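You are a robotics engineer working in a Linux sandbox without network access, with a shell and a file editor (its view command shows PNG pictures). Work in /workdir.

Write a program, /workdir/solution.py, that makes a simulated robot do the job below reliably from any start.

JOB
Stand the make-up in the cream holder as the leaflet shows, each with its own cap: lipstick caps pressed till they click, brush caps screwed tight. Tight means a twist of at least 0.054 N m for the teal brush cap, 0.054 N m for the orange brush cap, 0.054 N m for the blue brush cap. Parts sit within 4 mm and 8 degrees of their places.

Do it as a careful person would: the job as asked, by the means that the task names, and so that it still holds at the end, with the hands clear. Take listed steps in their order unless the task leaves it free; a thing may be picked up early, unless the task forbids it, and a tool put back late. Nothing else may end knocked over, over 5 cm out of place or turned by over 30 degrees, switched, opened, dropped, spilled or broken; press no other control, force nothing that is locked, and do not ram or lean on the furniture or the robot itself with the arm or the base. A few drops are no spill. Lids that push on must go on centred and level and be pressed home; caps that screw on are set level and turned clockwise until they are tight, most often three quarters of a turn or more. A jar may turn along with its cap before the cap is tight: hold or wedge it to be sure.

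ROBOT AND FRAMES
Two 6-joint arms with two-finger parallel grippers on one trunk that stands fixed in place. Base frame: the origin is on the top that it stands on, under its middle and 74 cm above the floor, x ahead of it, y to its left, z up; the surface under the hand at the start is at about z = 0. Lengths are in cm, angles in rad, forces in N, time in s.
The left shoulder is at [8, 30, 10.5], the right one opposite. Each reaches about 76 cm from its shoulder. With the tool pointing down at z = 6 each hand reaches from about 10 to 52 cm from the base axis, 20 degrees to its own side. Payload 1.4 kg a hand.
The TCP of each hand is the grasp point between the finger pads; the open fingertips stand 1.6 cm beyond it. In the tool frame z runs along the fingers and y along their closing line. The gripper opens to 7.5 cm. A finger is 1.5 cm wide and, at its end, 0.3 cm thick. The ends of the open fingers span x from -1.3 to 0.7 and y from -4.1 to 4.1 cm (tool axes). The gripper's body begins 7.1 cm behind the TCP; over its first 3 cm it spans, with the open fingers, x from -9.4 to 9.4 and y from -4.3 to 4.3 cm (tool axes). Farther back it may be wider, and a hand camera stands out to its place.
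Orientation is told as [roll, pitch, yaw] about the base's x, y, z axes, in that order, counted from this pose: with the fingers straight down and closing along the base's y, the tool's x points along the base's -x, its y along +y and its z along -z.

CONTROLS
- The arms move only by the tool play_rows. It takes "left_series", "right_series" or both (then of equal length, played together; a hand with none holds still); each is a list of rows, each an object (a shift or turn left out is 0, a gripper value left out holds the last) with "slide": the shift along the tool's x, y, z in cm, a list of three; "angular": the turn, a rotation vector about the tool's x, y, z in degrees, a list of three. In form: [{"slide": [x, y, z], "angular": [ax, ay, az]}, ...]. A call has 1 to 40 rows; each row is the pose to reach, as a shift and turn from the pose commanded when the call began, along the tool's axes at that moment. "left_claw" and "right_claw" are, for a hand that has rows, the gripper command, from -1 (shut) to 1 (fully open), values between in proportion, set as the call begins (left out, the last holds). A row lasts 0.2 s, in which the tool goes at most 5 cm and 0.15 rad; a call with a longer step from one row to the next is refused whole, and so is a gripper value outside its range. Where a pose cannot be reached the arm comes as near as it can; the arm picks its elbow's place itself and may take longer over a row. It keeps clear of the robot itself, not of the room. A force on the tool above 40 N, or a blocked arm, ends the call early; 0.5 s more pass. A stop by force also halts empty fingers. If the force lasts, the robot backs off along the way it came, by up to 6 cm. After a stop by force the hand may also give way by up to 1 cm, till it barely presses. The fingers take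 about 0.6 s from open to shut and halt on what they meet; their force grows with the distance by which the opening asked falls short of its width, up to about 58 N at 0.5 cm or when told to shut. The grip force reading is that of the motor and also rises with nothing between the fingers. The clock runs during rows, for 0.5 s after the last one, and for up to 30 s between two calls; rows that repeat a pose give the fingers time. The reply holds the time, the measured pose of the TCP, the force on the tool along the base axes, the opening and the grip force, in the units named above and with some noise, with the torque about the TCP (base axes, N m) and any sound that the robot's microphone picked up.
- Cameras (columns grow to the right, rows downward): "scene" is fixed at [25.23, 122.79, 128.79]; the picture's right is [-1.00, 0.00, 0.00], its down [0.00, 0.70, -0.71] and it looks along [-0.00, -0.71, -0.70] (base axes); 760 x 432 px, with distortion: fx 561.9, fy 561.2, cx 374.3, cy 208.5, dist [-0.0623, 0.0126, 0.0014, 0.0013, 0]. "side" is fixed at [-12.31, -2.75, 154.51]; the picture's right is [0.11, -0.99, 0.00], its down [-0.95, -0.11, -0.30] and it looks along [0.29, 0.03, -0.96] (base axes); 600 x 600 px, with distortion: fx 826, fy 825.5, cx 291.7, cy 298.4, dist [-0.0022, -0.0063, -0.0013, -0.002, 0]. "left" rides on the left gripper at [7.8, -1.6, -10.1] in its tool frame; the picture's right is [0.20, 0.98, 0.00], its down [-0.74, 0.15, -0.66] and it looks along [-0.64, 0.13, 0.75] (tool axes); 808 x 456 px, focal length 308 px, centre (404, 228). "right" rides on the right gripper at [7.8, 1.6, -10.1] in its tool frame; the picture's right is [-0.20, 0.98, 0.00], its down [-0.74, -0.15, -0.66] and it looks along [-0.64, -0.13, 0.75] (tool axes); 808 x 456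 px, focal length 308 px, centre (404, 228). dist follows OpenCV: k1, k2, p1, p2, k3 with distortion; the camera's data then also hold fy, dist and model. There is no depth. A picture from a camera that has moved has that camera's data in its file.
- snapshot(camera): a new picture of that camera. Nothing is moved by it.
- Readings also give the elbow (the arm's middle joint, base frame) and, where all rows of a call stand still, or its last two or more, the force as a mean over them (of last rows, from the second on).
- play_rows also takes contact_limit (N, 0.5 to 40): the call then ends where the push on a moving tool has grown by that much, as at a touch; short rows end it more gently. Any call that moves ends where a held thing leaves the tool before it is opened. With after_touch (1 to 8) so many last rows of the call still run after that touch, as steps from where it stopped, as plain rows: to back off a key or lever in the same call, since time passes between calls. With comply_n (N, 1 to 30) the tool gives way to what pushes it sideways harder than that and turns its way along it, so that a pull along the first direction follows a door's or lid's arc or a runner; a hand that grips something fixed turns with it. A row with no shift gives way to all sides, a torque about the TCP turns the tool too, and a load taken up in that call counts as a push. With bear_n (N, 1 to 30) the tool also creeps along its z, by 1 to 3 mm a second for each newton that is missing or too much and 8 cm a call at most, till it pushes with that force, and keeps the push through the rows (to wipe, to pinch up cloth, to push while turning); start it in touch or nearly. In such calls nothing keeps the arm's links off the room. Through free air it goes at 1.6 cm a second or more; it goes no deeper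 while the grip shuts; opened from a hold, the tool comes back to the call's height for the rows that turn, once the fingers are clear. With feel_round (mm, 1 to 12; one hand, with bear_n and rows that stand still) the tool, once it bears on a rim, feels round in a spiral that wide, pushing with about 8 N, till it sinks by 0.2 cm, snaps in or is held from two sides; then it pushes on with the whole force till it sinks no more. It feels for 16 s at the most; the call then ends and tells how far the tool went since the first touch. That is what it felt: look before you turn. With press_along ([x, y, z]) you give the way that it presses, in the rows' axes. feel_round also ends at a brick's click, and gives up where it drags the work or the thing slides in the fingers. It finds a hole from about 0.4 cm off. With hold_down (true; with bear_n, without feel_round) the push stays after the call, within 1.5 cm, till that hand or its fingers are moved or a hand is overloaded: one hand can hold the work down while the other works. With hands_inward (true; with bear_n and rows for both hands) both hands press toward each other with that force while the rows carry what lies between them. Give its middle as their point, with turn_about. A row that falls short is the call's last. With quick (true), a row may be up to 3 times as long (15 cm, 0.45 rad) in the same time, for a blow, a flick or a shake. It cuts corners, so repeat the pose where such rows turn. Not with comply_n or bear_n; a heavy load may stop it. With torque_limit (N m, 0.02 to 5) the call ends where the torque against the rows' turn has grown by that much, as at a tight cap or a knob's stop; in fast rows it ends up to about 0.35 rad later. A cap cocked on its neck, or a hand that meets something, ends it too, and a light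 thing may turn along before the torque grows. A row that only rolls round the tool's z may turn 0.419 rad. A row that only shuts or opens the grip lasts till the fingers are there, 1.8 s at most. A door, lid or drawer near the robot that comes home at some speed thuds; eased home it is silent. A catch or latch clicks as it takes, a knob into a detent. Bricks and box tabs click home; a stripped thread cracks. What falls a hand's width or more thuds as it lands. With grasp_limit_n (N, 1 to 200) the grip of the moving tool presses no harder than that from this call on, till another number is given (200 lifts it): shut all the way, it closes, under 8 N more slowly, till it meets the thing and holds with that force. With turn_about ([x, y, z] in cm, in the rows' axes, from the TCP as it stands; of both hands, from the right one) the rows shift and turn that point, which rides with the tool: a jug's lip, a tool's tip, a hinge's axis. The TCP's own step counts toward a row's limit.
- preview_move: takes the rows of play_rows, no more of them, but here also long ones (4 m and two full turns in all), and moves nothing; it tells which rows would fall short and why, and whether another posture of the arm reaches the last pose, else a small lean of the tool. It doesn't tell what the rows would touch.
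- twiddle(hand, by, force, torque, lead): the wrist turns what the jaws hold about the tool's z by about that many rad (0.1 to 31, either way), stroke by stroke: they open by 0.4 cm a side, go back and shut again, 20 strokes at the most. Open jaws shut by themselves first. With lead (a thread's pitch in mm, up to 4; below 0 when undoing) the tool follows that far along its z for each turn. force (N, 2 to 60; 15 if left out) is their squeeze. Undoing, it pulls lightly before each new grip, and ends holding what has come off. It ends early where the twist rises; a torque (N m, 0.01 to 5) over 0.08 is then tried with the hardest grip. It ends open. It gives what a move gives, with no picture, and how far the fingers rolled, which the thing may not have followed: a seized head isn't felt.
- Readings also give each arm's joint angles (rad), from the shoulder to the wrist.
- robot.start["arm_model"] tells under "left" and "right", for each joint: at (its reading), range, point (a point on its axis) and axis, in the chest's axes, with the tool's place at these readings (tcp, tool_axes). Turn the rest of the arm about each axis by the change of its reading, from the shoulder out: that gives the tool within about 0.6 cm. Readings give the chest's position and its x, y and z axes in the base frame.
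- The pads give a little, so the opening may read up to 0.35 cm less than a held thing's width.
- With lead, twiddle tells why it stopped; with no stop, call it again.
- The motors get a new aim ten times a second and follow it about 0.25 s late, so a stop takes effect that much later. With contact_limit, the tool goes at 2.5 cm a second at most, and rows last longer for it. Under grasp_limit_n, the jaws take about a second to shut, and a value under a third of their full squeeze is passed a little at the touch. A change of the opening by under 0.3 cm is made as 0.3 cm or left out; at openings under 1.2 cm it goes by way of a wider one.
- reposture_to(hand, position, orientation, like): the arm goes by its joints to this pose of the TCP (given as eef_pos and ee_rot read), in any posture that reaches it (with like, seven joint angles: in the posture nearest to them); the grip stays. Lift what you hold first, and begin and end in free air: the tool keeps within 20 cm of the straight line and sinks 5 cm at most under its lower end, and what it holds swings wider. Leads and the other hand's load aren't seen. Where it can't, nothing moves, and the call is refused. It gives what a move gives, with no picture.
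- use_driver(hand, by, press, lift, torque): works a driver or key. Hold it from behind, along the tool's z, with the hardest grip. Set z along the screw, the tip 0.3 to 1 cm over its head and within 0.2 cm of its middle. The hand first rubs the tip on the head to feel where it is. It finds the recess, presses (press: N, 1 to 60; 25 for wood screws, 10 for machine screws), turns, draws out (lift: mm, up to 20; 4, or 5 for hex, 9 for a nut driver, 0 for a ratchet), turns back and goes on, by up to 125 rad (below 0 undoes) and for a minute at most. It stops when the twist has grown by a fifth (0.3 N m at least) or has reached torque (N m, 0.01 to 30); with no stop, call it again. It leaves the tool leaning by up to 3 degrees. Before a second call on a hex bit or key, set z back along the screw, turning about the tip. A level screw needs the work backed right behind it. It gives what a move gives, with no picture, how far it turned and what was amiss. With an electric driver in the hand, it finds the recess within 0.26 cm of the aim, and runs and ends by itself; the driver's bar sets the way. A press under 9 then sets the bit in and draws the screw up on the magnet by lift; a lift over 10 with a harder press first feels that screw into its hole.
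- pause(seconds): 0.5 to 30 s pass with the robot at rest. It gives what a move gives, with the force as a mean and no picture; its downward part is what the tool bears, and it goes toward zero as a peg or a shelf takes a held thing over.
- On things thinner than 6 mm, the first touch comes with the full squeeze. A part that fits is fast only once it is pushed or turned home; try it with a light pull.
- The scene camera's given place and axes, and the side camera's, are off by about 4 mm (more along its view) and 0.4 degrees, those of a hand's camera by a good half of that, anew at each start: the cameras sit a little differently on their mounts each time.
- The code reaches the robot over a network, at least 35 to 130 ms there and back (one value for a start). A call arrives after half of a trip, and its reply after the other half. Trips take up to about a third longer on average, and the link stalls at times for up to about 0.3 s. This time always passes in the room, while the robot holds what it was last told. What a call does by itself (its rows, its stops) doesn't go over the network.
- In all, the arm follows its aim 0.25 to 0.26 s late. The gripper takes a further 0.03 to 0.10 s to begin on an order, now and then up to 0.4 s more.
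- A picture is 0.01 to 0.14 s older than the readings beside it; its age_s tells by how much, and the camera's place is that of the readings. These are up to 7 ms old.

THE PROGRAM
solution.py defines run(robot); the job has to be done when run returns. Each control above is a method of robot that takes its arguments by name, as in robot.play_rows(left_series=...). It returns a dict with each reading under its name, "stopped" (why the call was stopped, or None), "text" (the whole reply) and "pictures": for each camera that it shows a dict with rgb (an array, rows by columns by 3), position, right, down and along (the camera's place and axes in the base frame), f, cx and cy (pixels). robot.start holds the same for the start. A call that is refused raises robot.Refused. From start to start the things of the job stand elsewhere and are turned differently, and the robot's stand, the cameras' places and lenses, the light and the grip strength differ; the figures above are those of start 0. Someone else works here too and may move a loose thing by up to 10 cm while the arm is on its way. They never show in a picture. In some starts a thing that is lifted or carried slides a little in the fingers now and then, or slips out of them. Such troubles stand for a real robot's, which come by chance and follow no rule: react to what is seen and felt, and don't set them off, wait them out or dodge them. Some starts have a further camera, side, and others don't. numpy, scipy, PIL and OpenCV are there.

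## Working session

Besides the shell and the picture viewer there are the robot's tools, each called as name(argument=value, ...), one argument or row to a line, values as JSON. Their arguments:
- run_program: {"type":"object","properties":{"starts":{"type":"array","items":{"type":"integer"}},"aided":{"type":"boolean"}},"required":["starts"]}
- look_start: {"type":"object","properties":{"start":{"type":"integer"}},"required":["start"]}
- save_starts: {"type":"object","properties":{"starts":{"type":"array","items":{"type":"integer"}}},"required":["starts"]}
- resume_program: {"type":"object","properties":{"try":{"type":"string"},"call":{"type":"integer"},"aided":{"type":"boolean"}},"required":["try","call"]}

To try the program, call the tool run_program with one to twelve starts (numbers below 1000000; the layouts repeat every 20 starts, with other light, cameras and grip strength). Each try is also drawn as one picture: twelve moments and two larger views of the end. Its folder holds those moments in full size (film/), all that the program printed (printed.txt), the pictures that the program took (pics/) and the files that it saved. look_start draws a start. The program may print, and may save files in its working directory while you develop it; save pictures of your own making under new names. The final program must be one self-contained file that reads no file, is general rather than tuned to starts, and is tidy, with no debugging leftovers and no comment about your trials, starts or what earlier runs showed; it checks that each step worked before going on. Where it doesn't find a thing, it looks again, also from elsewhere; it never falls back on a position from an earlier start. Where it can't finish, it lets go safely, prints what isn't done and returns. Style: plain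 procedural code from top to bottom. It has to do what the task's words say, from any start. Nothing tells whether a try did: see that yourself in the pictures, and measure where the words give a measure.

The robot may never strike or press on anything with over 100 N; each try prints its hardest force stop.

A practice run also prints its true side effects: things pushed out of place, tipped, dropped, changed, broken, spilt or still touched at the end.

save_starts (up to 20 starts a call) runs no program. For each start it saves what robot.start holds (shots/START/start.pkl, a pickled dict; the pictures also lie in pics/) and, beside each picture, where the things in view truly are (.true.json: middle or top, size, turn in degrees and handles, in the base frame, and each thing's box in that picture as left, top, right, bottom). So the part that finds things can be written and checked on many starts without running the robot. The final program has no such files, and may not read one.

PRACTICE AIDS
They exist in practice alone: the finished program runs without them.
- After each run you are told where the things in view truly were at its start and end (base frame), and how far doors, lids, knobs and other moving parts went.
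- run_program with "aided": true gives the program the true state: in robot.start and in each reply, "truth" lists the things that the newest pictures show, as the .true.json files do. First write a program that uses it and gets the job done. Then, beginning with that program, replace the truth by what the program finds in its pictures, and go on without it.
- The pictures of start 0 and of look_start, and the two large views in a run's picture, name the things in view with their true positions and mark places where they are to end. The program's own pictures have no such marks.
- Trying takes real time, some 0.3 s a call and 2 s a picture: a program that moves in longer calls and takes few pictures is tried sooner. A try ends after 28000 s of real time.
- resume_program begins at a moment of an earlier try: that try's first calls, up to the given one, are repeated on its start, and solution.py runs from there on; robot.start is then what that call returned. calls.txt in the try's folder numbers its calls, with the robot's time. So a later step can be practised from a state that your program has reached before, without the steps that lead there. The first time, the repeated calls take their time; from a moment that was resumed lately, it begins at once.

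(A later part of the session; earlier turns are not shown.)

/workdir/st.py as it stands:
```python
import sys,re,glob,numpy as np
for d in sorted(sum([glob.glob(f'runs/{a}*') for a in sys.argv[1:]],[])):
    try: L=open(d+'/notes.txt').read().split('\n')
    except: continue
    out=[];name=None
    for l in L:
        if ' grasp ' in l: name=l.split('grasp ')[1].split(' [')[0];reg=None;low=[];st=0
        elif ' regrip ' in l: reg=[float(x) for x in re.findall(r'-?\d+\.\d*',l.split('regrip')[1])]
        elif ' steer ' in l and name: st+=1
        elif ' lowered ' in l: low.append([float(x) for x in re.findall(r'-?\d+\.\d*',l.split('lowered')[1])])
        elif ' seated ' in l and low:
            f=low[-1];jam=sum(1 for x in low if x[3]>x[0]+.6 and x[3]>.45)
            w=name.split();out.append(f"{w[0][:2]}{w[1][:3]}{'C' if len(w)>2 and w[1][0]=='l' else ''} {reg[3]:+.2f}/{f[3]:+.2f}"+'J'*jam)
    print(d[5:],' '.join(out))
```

run_program(
  starts=[4,24,47,89,130,151,172,194,215,236],
)

```text
start 4: the program ran to its end; ended at 1046 s after 622 calls; force stops 0; side effects: none; picture: runs/021_start4/film.png
truly, at the start (base frame, cm): cream make-up holder middle [32.1, -2.5, 1.5], turned -73.0 degrees; red lipstick middle [29.1, 13.5, 3.6], turned -89.0 degrees; pink lipstick middle [28.8, 24.3, 3.6], turned -89.0 degrees; purple lipstick middle [28.9, 18.9, 3.6], turned -89.0 degrees; teal nail varnish middle [37.9, 19.1, 2.6], turned -99.0 degrees; orange lip gloss middle [38.1, 13.7, 3.7], turned -87.0 degrees; blue nail varnish middle [37.8, 24.5, 2.6], turned -75.0 degrees; red lipstick cap middle [27.9, -24.1, 2.5], turned 91.0 degrees; pink lipstick cap middle [28.0, -29.5, 2.5], turned 91.0 degrees; purple lipstick cap middle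 [27.9, -18.7, 2.5], turned 91.0 degrees; teal brush cap middle [37.0, -29.4, 5.7], turned 91.0 degrees; orange brush cap middle [36.9, -18.6, 4.6], turned 91.0 degrees; blue brush cap middle [36.9, -24.0, 5.7], turned 91.0 degrees; grey cap tray middle [32.4, -24.0, 2.5], turned -89.0 degrees; blue make-up tray middle [33.4, 19.0, 0.7], turned -89.0 degrees; white laundry basket middle [29.3, 44.2, 3.0], turned 0.0 degrees
truly, at the end (base frame, cm): cream make-up holder middle [32.1, -2.5, 1.5], turned -73.0 degrees; red lipstick middle [27.9, 2.0, 4.4], turned -105.0 degrees; pink lipstick middle [29.4, -3.2, 4.4], turned -146.0 degrees; purple lipstick middle [31.0, -8.4, 4.4], turned -120.0 degrees; teal nail varnish middle [33.1, 3.4, 3.4], turned -165.0 degrees; orange lip gloss middle [34.6, -1.8, 4.5], turned -165.0 degrees; blue nail varnish middle [36.1, -6.9, 3.4], turned -166.0 degrees; red lipstick cap middle [27.9, 2.0, 6.1], turned 116.0 degrees; pink lipstick cap middle [29.4, -3.2, 6.1], turned 122.0 degrees; purple lipstick cap middle [31.0, -8.4, 6.1], turned 103.0 degrees; teal brush cap middle [33.1, 3.4, 5.3], turned -42.0 degrees; orange brush cap middle [34.6, -1.8, 6.4], turned -68.0 degrees; blue brush cap middle [36.1, -6.9, 5.3], turned -66.0 degrees; purple pyjama t-shirt middle [29.3, 46.1, 3.0], its own corners (two of the hem, then the upper outer ends) [[38.6, 39.9, 0.6], [23.0, 37.4, 0.6], [27.1, 40.3, 1.9], [36.9, 49.2, 0.5]], the middle of its top edge [21.7, 47.9, 0.5], 22% lying open; folded pink t-shirt middle [27.8, -48.1, 3.1], turned -89.0 degrees; white laundry basket middle [29.3, 44.2, 3.0], turned 0.0 degrees
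All done.

start 24: the program ran to its end; ended at 1139 s after 665 calls; force stops 0; side effects: none; picture: runs/021_start24/film.png
truly, at the start (base frame, cm): cream make-up holder middle [32.1, -2.5, 1.5], turned -73.0 degrees; red lipstick middle [29.1, 13.5, 3.6], turned -89.0 degrees; pink lipstick middle [28.8, 24.3, 3.6], turned -89.0 degrees; purple lipstick middle [28.9, 18.9, 3.6], turned -89.0 degrees; teal nail varnish middle [37.9, 19.1, 2.6], turned -99.0 degrees; orange lip gloss middle [38.1, 13.7, 3.7], turned -87.0 degrees; blue nail varnish middle [37.8, 24.5, 2.6], turned -75.0 degrees; red lipstick cap middle [27.9, -24.1, 2.5], turned 91.0 degrees; pink lipstick cap middle [28.0, -29.5, 2.5], turned 91.0 degrees; purple lipstick cap middle [27.9, -18.7, 2.5], turned 91.0 degrees; teal brush cap middle [37.0, -29.4, 5.7], turned 91.0 degrees; orange brush cap middle [36.9, -18.6, 4.6], turned 91.0 degrees; blue brush cap middle [36.9, -24.0, 5.7], turned 91.0 degrees; grey cap tray middle [32.4, -24.0, 2.5], turned -89.0 degrees; blue make-up tray middle [33.4, 19.0, 0.7], turned -89.0 degrees; white laundry basket middle [29.3, 44.2, 3.0], turned 0.0 degrees
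truly, at the end (base frame, cm): cream make-up holder middle [32.1, -2.5, 1.5], turned -74.0 degrees; red lipstick middle [27.9, 1.9, 4.4], turned -105.0 degrees; pink lipstick middle [29.5, -3.2, 4.4], turned -145.0 degrees; purple lipstick middle [30.9, -8.5, 4.4], turned -121.0 degrees; teal nail varnish middle [33.1, 3.4, 3.4], turned -166.0 degrees; orange lip gloss middle [34.6, -1.8, 4.5], turned -165.0 degrees; blue nail varnish middle [36.1, -6.9, 3.4], turned -166.0 degrees; red lipstick cap middle [27.9, 1.9, 6.1], turned 131.0 degrees; pink lipstick cap middle [29.5, -3.2, 6.1], turned 122.0 degrees; purple lipstick cap middle [30.9, -8.5, 6.1], turned 101.0 degrees; teal brush cap middle [33.1, 3.4, 5.3], turned -103.0 degrees; orange brush cap middle [34.6, -1.8, 6.4], turned -66.0 degrees; blue brush cap middle [36.1, -6.9, 5.3], turned -66.0 degrees; purple pyjama t-shirt middle [29.3, 46.1, 3.0], its own corners (two of the hem, then the upper outer ends) [[38.6, 39.9, 0.6], [23.0, 37.4, 0.6], [27.1, 40.3, 1.9], [36.9, 49.2, 0.5]], the middle of its top edge [21.7, 47.9, 0.5], 22% lying open; white laundry basket middle [29.3, 44.2, 3.0], turned 0.0 degrees; folded pink t-shirt middle [27.8, -48.1, 3.1], turned -89.0 degrees
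The purple lipstick has been moved.
All done.

start 47: the program ran to its end; ended at 1054 s after 626 calls; force stops 0; side effects: none; picture: runs/021_start47/film.png
truly, at the start (base frame, cm): cream make-up holder middle [30.3, -8.1, 1.5], turned 19.0 degrees; red lipstick middle [24.9, 7.4, 3.6], turned -84.0 degrees; pink lipstick middle [23.9, 18.2, 3.6], turned -84.0 degrees; purple lipstick middle [24.4, 12.8, 3.6], turned -84.0 degrees; teal nail varnish middle [33.4, 13.7, 2.6], turned -94.0 degrees; orange lip gloss middle [33.9, 8.3, 3.7], turned -82.0 degrees; blue nail varnish middle [32.8, 19.1, 2.6], turned -70.0 degrees; red lipstick cap middle [26.8, -29.4, 2.5], turned 95.0 degrees; pink lipstick cap middle [27.3, -34.8, 2.5], turned 95.0 degrees; purple lipstick cap middle [26.3, -24.0, 2.5], turned 95.0 degrees; teal brush cap middle [36.2, -34.0, 5.7], turned 95.0 degrees; orange brush cap middle [35.3, -23.2, 4.6], turned 95.0 degrees; blue brush cap middle [35.7, -28.6, 5.7], turned 95.0 degrees; grey cap tray middle [31.3, -29.0, 2.5], turned -85.0 degrees; white laundry basket middle [29.3, 39.2, 3.0], turned 0.0 degrees; purple pyjama t-shirt middle [29.3, 41.1, 3.0], its own corners (two of the hem, then the upper outer ends) [[38.6, 34.9, 0.6], [23.0, 32.4, 0.6], [27.1, 35.3, 1.9], [36.9, 44.2, 0.5]], the middle of its top edge [21.7, 42.9, 0.5], 22% lying open
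truly, at the end (base frame, cm): cream make-up holder middle [30.2, -8.1, 1.5], turned 19.0 degrees; red lipstick middle [26.1, -12.4, 4.4], turned -100.0 degrees; pink lipstick middle [31.2, -10.7, 4.4], turned -109.0 degrees; purple lipstick middle [36.3, -9.0, 4.4], turned -95.0 degrees; teal nail varnish middle [24.3, -7.4, 3.4], turned -162.0 degrees; orange lip gloss middle [29.4, -5.6, 4.5], turned -164.0 degrees; blue nail varnish middle [34.5, -3.9, 3.4], turned -163.0 degrees; red lipstick cap middle [26.1, -12.4, 6.1], turned 134.0 degrees; pink lipstick cap middle [31.2, -10.7, 6.1], turned 144.0 degrees; purple lipstick cap middle [36.3, -9.0, 6.1], turned 114.0 degrees; teal brush cap middle [24.3, -7.4, 5.3], turned -27.0 degrees; orange brush cap middle [29.4, -5.6, 6.4], turned -55.0 degrees; blue brush cap middle [34.5, -3.9, 5.3], turned -48.0 degrees; purple pyjama t-shirt middle [29.3, 41.1, 3.0], its own corners (two of the hem, then the upper outer ends) [[38.6, 34.9, 0.6], [23.0, 32.4, 0.6], [27.1, 35.3, 1.9], [36.9, 44.2, 0.5]], the middle of its top edge [21.7, 42.9, 0.5], 22% lying open; white laundry basket middle [29.3, 39.2, 3.0], turned 0.0 degrees; folded pink t-shirt middle [27.8, -53.1, 3.1], turned -89.0 degrees
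All done.

start 89: the program ran to its end; ended at 1105 s after 631 calls; force stops 0; side effects: none; picture: runs/021_start89/film.png
truly, at the start (base frame, cm): cream make-up holder middle [27.8, -2.7, 1.5], turned 54.0 degrees; red lipstick middle [27.3, 14.3, 3.6], turned -90.0 degrees; pink lipstick middle [27.3, 25.1, 3.6], turned -90.0 degrees; purple lipstick middle [27.3, 19.7, 3.6], turned -90.0 degrees; teal nail varnish middle [36.3, 19.7, 2.6], turned -100.0 degrees; orange lip gloss middle [36.3, 14.3, 3.7], turned -88.0 degrees; blue nail varnish middle [36.3, 25.1, 2.6], turned -76.0 degrees; red lipstick cap middle [27.3, -25.3, 2.5], turned 90.0 degrees; pink lipstick cap middle [27.3, -30.7, 2.5], turned 90.0 degrees; purple lipstick cap middle [27.3, -19.9, 2.5], turned 90.0 degrees; teal brush cap middle [36.3, -30.7, 5.7], turned 90.0 degrees; orange brush cap middle [36.3, -19.9, 4.6], turned 90.0 degrees; blue brush cap middle [36.3, -25.3, 5.7], turned 90.0 degrees; grey cap tray middle [31.8, -25.3, 2.5], turned -90.0 degrees; blue make-up tray middle [31.8, 19.7, 0.7], turned -90.0 degrees; white laundry basket middle [29.3, 44.2, 3.0], turned 0.0 degrees
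truly, at the end (base frame, cm): cream make-up holder middle [27.8, -2.6, 1.5], turned 54.0 degrees; red lipstick middle [26.9, -8.6, 4.4], turned -115.0 degrees; pink lipstick middle [30.0, -4.3, 4.4], turned -134.0 degrees; purple lipstick middle [33.3, 0.1, 4.4], turned -112.0 degrees; teal nail varnish middle [22.5, -5.5, 3.4], turned -127.0 degrees; orange lip gloss middle [25.7, -1.1, 4.5], turned -129.0 degrees; blue nail varnish middle [28.9, 3.3, 3.4], turned -127.0 degrees; red lipstick cap middle [26.9, -8.6, 6.1], turned 123.0 degrees; pink lipstick cap middle [30.0, -4.3, 6.1], turned 140.0 degrees; purple lipstick cap middle [33.3, 0.1, 6.1], turned 112.0 degrees; teal brush cap middle [22.5, -5.5, 5.3], turned -33.0 degrees; orange brush cap middle [25.7, -1.1, 6.4], turned -53.0 degrees; blue brush cap middle [28.9, 3.3, 5.3], turned -43.0 degrees; purple pyjama t-shirt middle [29.3, 46.1, 3.0], its own corners (two of the hem, then the upper outer ends) [[38.6, 39.9, 0.6], [23.0, 37.4, 0.6], [27.1, 40.3, 1.9], [36.9, 49.2, 0.5]], the middle of its top edge [21.7, 47.9, 0.5], 22% lying open; folded pink t-shirt middle [27.8, -48.1, 3.1], turned -89.0 degrees; white laundry basket middle [29.3, 44.2, 3.0], turned 0.0 degrees
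All done.

start 130: the program ran to its end; ended at 1075 s after 595 calls; force stops 0; side effects: none; picture: runs/021_start130/film.png
truly, at the start (base frame, cm): cream make-up holder middle [34.3, -2.9, 1.5], turned 160.0 degrees; red lipstick middle [27.9, 13.6, 3.6], turned -96.0 degrees; pink lipstick middle [28.9, 24.4, 3.6], turned -96.0 degrees; purple lipstick middle [28.4, 19.0, 3.6], turned -96.0 degrees; teal nail varnish middle [37.4, 18.2, 2.6], turned -106.0 degrees; orange lip gloss middle [36.9, 12.8, 3.7], turned -94.0 degrees; blue nail varnish middle [37.9, 23.5, 2.6], turned -82.0 degrees; red lipstick cap middle [27.9, -24.2, 2.5], turned 97.0 degrees; pink lipstick cap middle [28.6, -29.5, 2.5], turned 97.0 degrees; purple lipstick cap middle [27.3, -18.8, 2.5], turned 97.0 degrees; teal brush cap middle [37.5, -28.5, 5.7], turned 97.0 degrees; orange brush cap middle [36.2, -17.7, 4.6], turned 97.0 degrees; blue brush cap middle [36.9, -23.1, 5.7], turned 97.0 degrees; grey cap tray middle [32.4, -23.6, 2.5], turned -83.0 degrees; blue make-up tray middle [32.9, 18.6, 0.7], turned -96.0 degrees; white laundry basket middle [29.3, 44.2, 3.0], turned 0.0 degrees
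truly, at the end (base frame, cm): cream make-up holder middle [34.3, -2.9, 1.5], turned 159.0 degrees; red lipstick middle [40.4, -2.1, 4.4], turned -105.0 degrees; pink lipstick middle [35.3, -0.2, 4.4], turned -112.0 degrees; purple lipstick middle [30.2, 1.7, 4.4], turned -114.0 degrees; teal nail varnish middle [38.5, -7.2, 3.4], turned -112.0 degrees; orange lip gloss middle [33.4, -5.3, 4.5], turned -112.0 degrees; blue nail varnish middle [28.4, -3.4, 3.4], turned -111.0 degrees; red lipstick cap middle [40.4, -2.1, 6.1], turned 121.0 degrees; pink lipstick cap middle [35.3, -0.2, 6.1], turned 142.0 degrees; purple lipstick cap middle [30.2, 1.7, 6.1], turned 124.0 degrees; teal brush cap middle [38.5, -7.2, 5.3], turned -52.0 degrees; orange brush cap middle [33.4, -5.3, 6.4], turned -65.0 degrees; blue brush cap middle [28.4, -3.4, 5.3], turned -48.0 degrees; purple pyjama t-shirt middle [29.3, 46.1, 3.0], its own corners (two of the hem, then the upper outer ends) [[38.6, 39.9, 0.6], [23.0, 37.4, 0.6], [27.1, 40.3, 1.9], [36.9, 49.2, 0.5]], the middle of its top edge [21.7, 47.9, 0.5], 22% lying open; white laundry basket middle [29.3, 44.2, 3.0], turned 0.0 degrees; folded pink t-shirt middle [27.8, -48.1, 3.1], turned -89.0 degrees
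All done.

start 151: the program ran to its end; ended at 1109 s after 656 calls; force stops 0; side effects: none; picture: runs/021_start151/film.png
truly, at the start (base frame, cm): cream make-up holder middle [32.4, -7.7, 1.5], turned -162.0 degrees; red lipstick middle [34.3, 8.7, 3.6], turned -88.0 degrees; pink lipstick middle [33.9, 19.5, 3.6], turned -88.0 degrees; purple lipstick middle [34.1, 14.1, 3.6], turned -88.0 degrees; teal nail varnish middle [43.1, 14.4, 2.6], turned -98.0 degrees; orange lip gloss middle [43.2, 9.0, 3.7], turned -86.0 degrees; blue nail varnish middle [42.9, 19.8, 2.6], turned -74.0 degrees; red lipstick cap middle [25.3, -29.7, 2.5], turned 91.0 degrees; pink lipstick cap middle [25.3, -35.1, 2.5], turned 91.0 degrees; purple lipstick cap middle [25.2, -24.3, 2.5], turned 91.0 degrees; teal brush cap middle [34.3, -35.0, 5.7], turned 91.0 degrees; orange brush cap middle [34.2, -24.2, 4.6], turned 91.0 degrees; blue brush cap middle [34.3, -29.6, 5.7], turned 91.0 degrees; grey cap tray middle [29.8, -29.6, 2.5], turned -89.0 degrees; white laundry basket middle [34.3, 39.2, 3.0], turned 0.0 degrees; purple pyjama t-shirt middle [34.3, 41.1, 3.0], its own corners (two of the hem, then the upper outer ends) [[43.6, 34.9, 0.6], [28.0, 32.4, 0.6], [32.1, 35.3, 1.9], [41.9, 44.2, 0.5]], the middle of its top edge [26.7, 42.9, 0.5], 22% lying open
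truly, at the end (base frame, cm): cream make-up holder middle [32.4, -7.7, 1.5], turned -162.0 degrees; red lipstick middle [36.7, -3.3, 4.4], turned -101.0 degrees; pink lipstick middle [31.6, -5.0, 4.4], turned -122.0 degrees; purple lipstick middle [26.5, -6.7, 4.4], turned -122.0 degrees; teal nail varnish middle [38.3, -8.5, 3.4], turned -163.0 degrees; orange lip gloss middle [33.2, -10.1, 4.5], turned -165.0 degrees; blue nail varnish middle [28.1, -11.8, 3.4], turned -164.0 degrees; red lipstick cap middle [36.7, -3.3, 6.1], turned 132.0 degrees; pink lipstick cap middle [31.6, -5.0, 6.1], turned 135.0 degrees; purple lipstick cap middle [26.5, -6.7, 6.1], turned 123.0 degrees; teal brush cap middle [38.3, -8.5, 5.3], turned -46.0 degrees; orange brush cap middle [33.2, -10.1, 6.4], turned -68.0 degrees; blue brush cap middle [28.1, -11.8, 5.3], turned -53.0 degrees; purple pyjama t-shirt middle [34.3, 41.1, 3.0], its own corners (two of the hem, then the upper outer ends) [[43.6, 34.9, 0.6], [28.0, 32.4, 0.6], [32.1, 35.3, 1.9], [41.9, 44.2, 0.5]], the middle of its top edge [26.7, 42.9, 0.5], 22% lying open; white laundry basket middle [34.3, 39.2, 3.0], turned 0.0 degrees; grey cap tray middle [29.8, -29.6, 2.5], turned -89.0 degrees
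All done.

start 172: the program ran to its end; ended at 1082 s after 631 calls; force stops 0; side effects: none; picture: runs/021_start172/film.png
truly, at the start (base frame, cm): cream make-up holder middle [37.4, -9.3, 1.5], turned -10.0 degrees; red lipstick middle [25.9, 6.8, 3.6], turned -92.0 degrees; pink lipstick middle [26.2, 17.5, 3.6], turned -92.0 degrees; purple lipstick middle [26.1, 12.2, 3.6], turned -92.0 degrees; teal nail varnish middle [35.1, 11.8, 2.6], turned -102.0 degrees; orange lip gloss middle [34.9, 6.5, 3.7], turned -90.0 degrees; blue nail varnish middle [35.2, 17.2, 2.6], turned -78.0 degrees; red lipstick cap middle [34.0, -28.6, 2.5], turned 86.0 degrees; pink lipstick cap middle [33.6, -34.0, 2.5], turned 86.0 degrees; purple lipstick cap middle [34.4, -23.2, 2.5], turned 86.0 degrees; teal brush cap middle [42.6, -34.7, 5.7], turned 86.0 degrees; orange brush cap middle [43.4, -23.9, 4.6], turned 86.0 degrees; blue brush cap middle [43.0, -29.3, 5.7], turned 86.0 degrees; grey cap tray middle [38.5, -28.9, 2.5], turned -94.0 degrees; white laundry basket middle [34.3, 39.2, 3.0], turned 0.0 degrees; purple pyjama t-shirt middle [34.3, 41.1, 3.0], its own corners (two of the hem, then the upper outer ends) [[43.6, 34.9, 0.6], [28.0, 32.4, 0.6], [32.1, 35.3, 1.9], [41.9, 44.2, 0.5]], the middle of its top edge [26.7, 42.9, 0.5], 22% lying open
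truly, at the end (base frame, cm): cream make-up holder middle [37.4, -9.3, 1.5], turned -10.0 degrees; red lipstick middle [31.7, -11.2, 4.4], turned -99.0 degrees; pink lipstick middle [37.0, -12.0, 4.4], turned -144.0 degrees; purple lipstick middle [42.3, -12.9, 4.4], turned -99.0 degrees; teal nail varnish middle [32.5, -5.8, 3.4], turned -101.0 degrees; orange lip gloss middle [37.9, -6.7, 4.5], turned -102.0 degrees; blue nail varnish middle [43.2, -7.6, 3.4], turned -101.0 degrees; red lipstick cap middle [31.7, -11.2, 6.1], turned 118.0 degrees; pink lipstick cap middle [37.0, -12.0, 6.1], turned 109.0 degrees; purple lipstick cap middle [42.3, -12.9, 6.1], turned 100.0 degrees; teal brush cap middle [32.5, -5.8, 5.3], turned -47.0 degrees; orange brush cap middle [37.9, -6.7, 6.4], turned -71.0 degrees; blue brush cap middle [43.2, -7.6, 5.3], turned -82.0 degrees; purple pyjama t-shirt middle [34.3, 41.1, 3.0], its own corners (two of the hem, then the upper outer ends) [[43.6, 34.9, 0.6], [28.0, 32.4, 0.6], [32.1, 35.3, 1.9], [41.9, 44.2, 0.5]], the middle of its top edge [26.7, 42.9, 0.5], 22% lying open; white laundry basket middle [34.3, 39.2, 3.0], turned 0.0 degrees; folded pink t-shirt middle [32.8, -53.1, 3.1], turned -89.0 degrees
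All done.

start 194: the program ran to its end; ended at 1018 s after 610 calls; force stops 0; side effects: none; picture: runs/021_start194/film.png
truly, at the start (base frame, cm): cream make-up holder middle [35.7, -2.7, 1.5], turned 155.0 degrees; red lipstick middle [26.7, 13.4, 3.6], turned -92.0 degrees; pink lipstick middle [27.0, 24.2, 3.6], turned -92.0 degrees; purple lipstick middle [26.9, 18.8, 3.6], turned -92.0 degrees; teal nail varnish middle [35.9, 18.5, 2.6], turned -102.0 degrees; orange lip gloss middle [35.7, 13.1, 3.7], turned -90.0 degrees; blue nail varnish middle [36.0, 23.9, 2.6], turned -78.0 degrees; red lipstick cap middle [24.6, -24.4, 2.5], turned 89.0 degrees; pink lipstick cap middle [24.5, -29.8, 2.5], turned 89.0 degrees; purple lipstick cap middle [24.6, -19.0, 2.5], turned 89.0 degrees; teal brush cap middle [33.5, -29.9, 5.7], turned 89.0 degrees; orange brush cap middle [33.6, -19.1, 4.6], turned 89.0 degrees; blue brush cap middle [33.6, -24.5, 5.7], turned 89.0 degrees; grey cap tray middle [29.1, -24.5, 2.5], turned -91.0 degrees; blue make-up tray middle [31.4, 18.7, 0.7], turned -92.0 degrees; white laundry basket middle [29.3, 44.2, 3.0], turned 0.0 degrees
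truly, at the end (base frame, cm): cream make-up holder middle [35.7, -2.6, 1.5], turned 155.0 degrees; red lipstick middle [41.7, -2.4, 4.4], turned -96.0 degrees; pink lipstick middle [36.9, -0.1, 4.4], turned -107.0 degrees; purple lipstick middle [32.0, 2.2, 4.4], turned -110.0 degrees; teal nail varnish middle [39.5, -7.3, 3.4], turned -115.0 degrees; orange lip gloss middle [34.6, -5.0, 4.5], turned -117.0 degrees; blue nail varnish middle [29.7, -2.7, 3.4], turned -116.0 degrees; red lipstick cap middle [41.7, -2.4, 6.1], turned 111.0 degrees; pink lipstick cap middle [36.9, -0.1, 6.1], turned 132.0 degrees; purple lipstick cap middle [32.0, 2.2, 6.1], turned 109.0 degrees; teal brush cap middle [39.5, -7.3, 5.3], turned -58.0 degrees; orange brush cap middle [34.6, -5.0, 6.4], turned -73.0 degrees; blue brush cap middle [29.7, -2.7, 5.3], turned -54.0 degrees; purple pyjama t-shirt middle [29.3, 46.1, 3.0], its own corners (two of the hem, then the upper outer ends) [[38.6, 39.9, 0.6], [23.0, 37.4, 0.6], [27.1, 40.3, 1.9], [36.9, 49.2, 0.5]], the middle of its top edge [21.7, 47.9, 0.5], 22% lying open; folded pink t-shirt middle [27.8, -48.1, 3.1], turned -89.0 degrees; white laundry basket middle [29.3, 44.2, 3.0], turned 0.0 degrees
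All done.

start 215: the program ran to its end; ended at 1097 s after 652 calls; force stops 0; side effects: none; picture: runs/021_start215/film.png
truly, at the start (base frame, cm): cream make-up holder middle [33.8, -2.1, 1.5], turned 141.0 degrees; red lipstick middle [27.2, 14.5, 3.6], turned -90.0 degrees; pink lipstick middle [27.1, 25.3, 3.6], turned -90.0 degrees; purple lipstick middle [27.2, 19.9, 3.6], turned -90.0 degrees; teal nail varnish middle [36.2, 20.0, 2.6], turned -100.0 degrees; orange lip gloss middle [36.2, 14.6, 3.7], turned -88.0 degrees; blue nail varnish middle [36.1, 25.4, 2.6], turned -76.0 degrees; red lipstick cap middle [26.9, -23.7, 2.5], turned 86.0 degrees; pink lipstick cap middle [26.5, -29.1, 2.5], turned 86.0 degrees; purple lipstick cap middle [27.2, -18.3, 2.5], turned 86.0 degrees; teal brush cap middle [35.5, -29.7, 5.7], turned 86.0 degrees; orange brush cap middle [36.2, -18.9, 4.6], turned 86.0 degrees; blue brush cap middle [35.8, -24.3, 5.7], turned 86.0 degrees; grey cap tray middle [31.3, -24.0, 2.5], turned -94.0 degrees; blue make-up tray middle [31.7, 20.0, 0.7], turned -90.0 degrees; white laundry basket middle [29.3, 44.2, 3.0], turned 0.0 degrees
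truly, at the end (base frame, cm): cream make-up holder middle [33.8, -2.1, 1.5], turned 140.0 degrees; red lipstick middle [39.8, -3.3, 4.4], turned -94.0 degrees; pink lipstick middle [35.6, 0.1, 4.4], turned -120.0 degrees; purple lipstick middle [31.4, 3.6, 4.4], turned -96.0 degrees; teal nail varnish middle [36.3, -7.6, 3.4], turned -40.0 degrees; orange lip gloss middle [32.1, -4.1, 4.5], turned -133.0 degrees; blue nail varnish middle [28.0, -0.6, 3.4], turned -131.0 degrees; red lipstick cap middle [39.8, -3.3, 6.1], turned 110.0 degrees; pink lipstick cap middle [35.6, 0.1, 6.1], turned 131.0 degrees; purple lipstick cap middle [31.4, 3.6, 6.1], turned 111.0 degrees; teal brush cap middle [36.3, -7.6, 5.3], turned -59.0 degrees; orange brush cap middle [32.1, -4.1, 6.4], turned -71.0 degrees; blue brush cap middle [28.0, -0.6, 5.3], turned -52.0 degrees; purple pyjama t-shirt middle [29.3, 46.1, 3.0], its own corners (two of the hem, then the upper outer ends) [[38.6, 39.9, 0.6], [23.0, 37.4, 0.6], [27.1, 40.3, 1.9], [36.9, 49.2, 0.5]], the middle of its top edge [21.7, 47.9, 0.5], 22% lying open; white laundry basket middle [29.3, 44.2, 3.0], turned 0.0 degrees; folded pink t-shirt middle [27.8, -48.1, 3.1], turned -89.0 degrees
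fit_in teal bottle - stopped in row 4 (left hand): the held thing left the tool
All done.

start 236: the program ran to its end; ended at 1089 s after 636 calls; force stops 0; side effects: none; picture: runs/021_start236/film.png
truly, at the start (base frame, cm): cream make-up holder middle [38.0, 2.7, 1.5], turned 30.0 degrees; red lipstick middle [33.6, 17.8, 3.6], turned -88.0 degrees; pink lipstick middle [33.1, 28.6, 3.6], turned -88.0 degrees; purple lipstick middle [33.4, 23.2, 3.6], turned -88.0 degrees; teal nail varnish middle [42.4, 23.6, 2.6], turned -98.0 degrees; orange lip gloss middle [42.6, 18.2, 3.7], turned -86.0 degrees; blue nail varnish middle [42.1, 29.0, 2.6], turned -74.0 degrees; red lipstick cap middle [29.2, -19.6, 2.5], turned 92.0 degrees; pink lipstick cap middle [29.4, -25.0, 2.5], turned 92.0 degrees; purple lipstick cap middle [29.0, -14.2, 2.5], turned 92.0 degrees; teal brush cap middle [38.4, -24.7, 5.7], turned 92.0 degrees; orange brush cap middle [38.0, -13.9, 4.6], turned 92.0 degrees; blue brush cap middle [38.2, -19.3, 5.7], turned 92.0 degrees; blue make-up tray middle [37.9, 23.4, 0.7], turned -88.0 degrees; grey cap tray middle [33.7, -19.5, 2.5], turned -88.0 degrees; folded pink t-shirt middle [32.8, -43.1, 3.1], turned -89.0 degrees
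truly, at the end (base frame, cm): cream make-up holder middle [38.0, 2.8, 1.5], turned 30.0 degrees; red lipstick middle [34.8, -2.3, 4.4], turned -112.0 degrees; pink lipstick middle [39.5, 0.4, 4.4], turned -126.0 degrees; purple lipstick middle [44.1, 3.1, 4.4], turned -111.0 degrees; teal nail varnish middle [32.1, 2.3, 3.4], turned -152.0 degrees; orange lip gloss middle [36.7, 5.1, 4.5], turned -153.0 degrees; blue nail varnish middle [41.4, 7.7, 3.4], turned -151.0 degrees; red lipstick cap middle [34.8, -2.3, 6.1], turned 111.0 degrees; pink lipstick cap middle [39.5, 0.4, 6.1], turned 122.0 degrees; purple lipstick cap middle [44.1, 3.1, 6.1], turned 97.0 degrees; teal brush cap middle [32.1, 2.3, 5.3], turned -49.0 degrees; orange brush cap middle [36.7, 5.1, 6.4], turned -69.0 degrees; blue brush cap middle [41.4, 7.7, 5.3], turned -62.0 degrees; folded pink t-shirt middle [32.8, -43.1, 3.1], turned -89.0 degrees; folded green t-shirt middle [33.6, -42.6, 1.0], turned -91.0 degrees; purple pyjama t-shirt middle [34.3, 51.1, 3.0], its own corners (two of the hem, then the upper outer ends) [[43.6, 44.9, 0.6], [28.0, 42.4, 0.6], [32.1, 45.3, 1.9], [41.9, 54.2, 0.5]], the middle of its top edge [26.7, 52.9, 0.5], 22% lying open
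All done.
```

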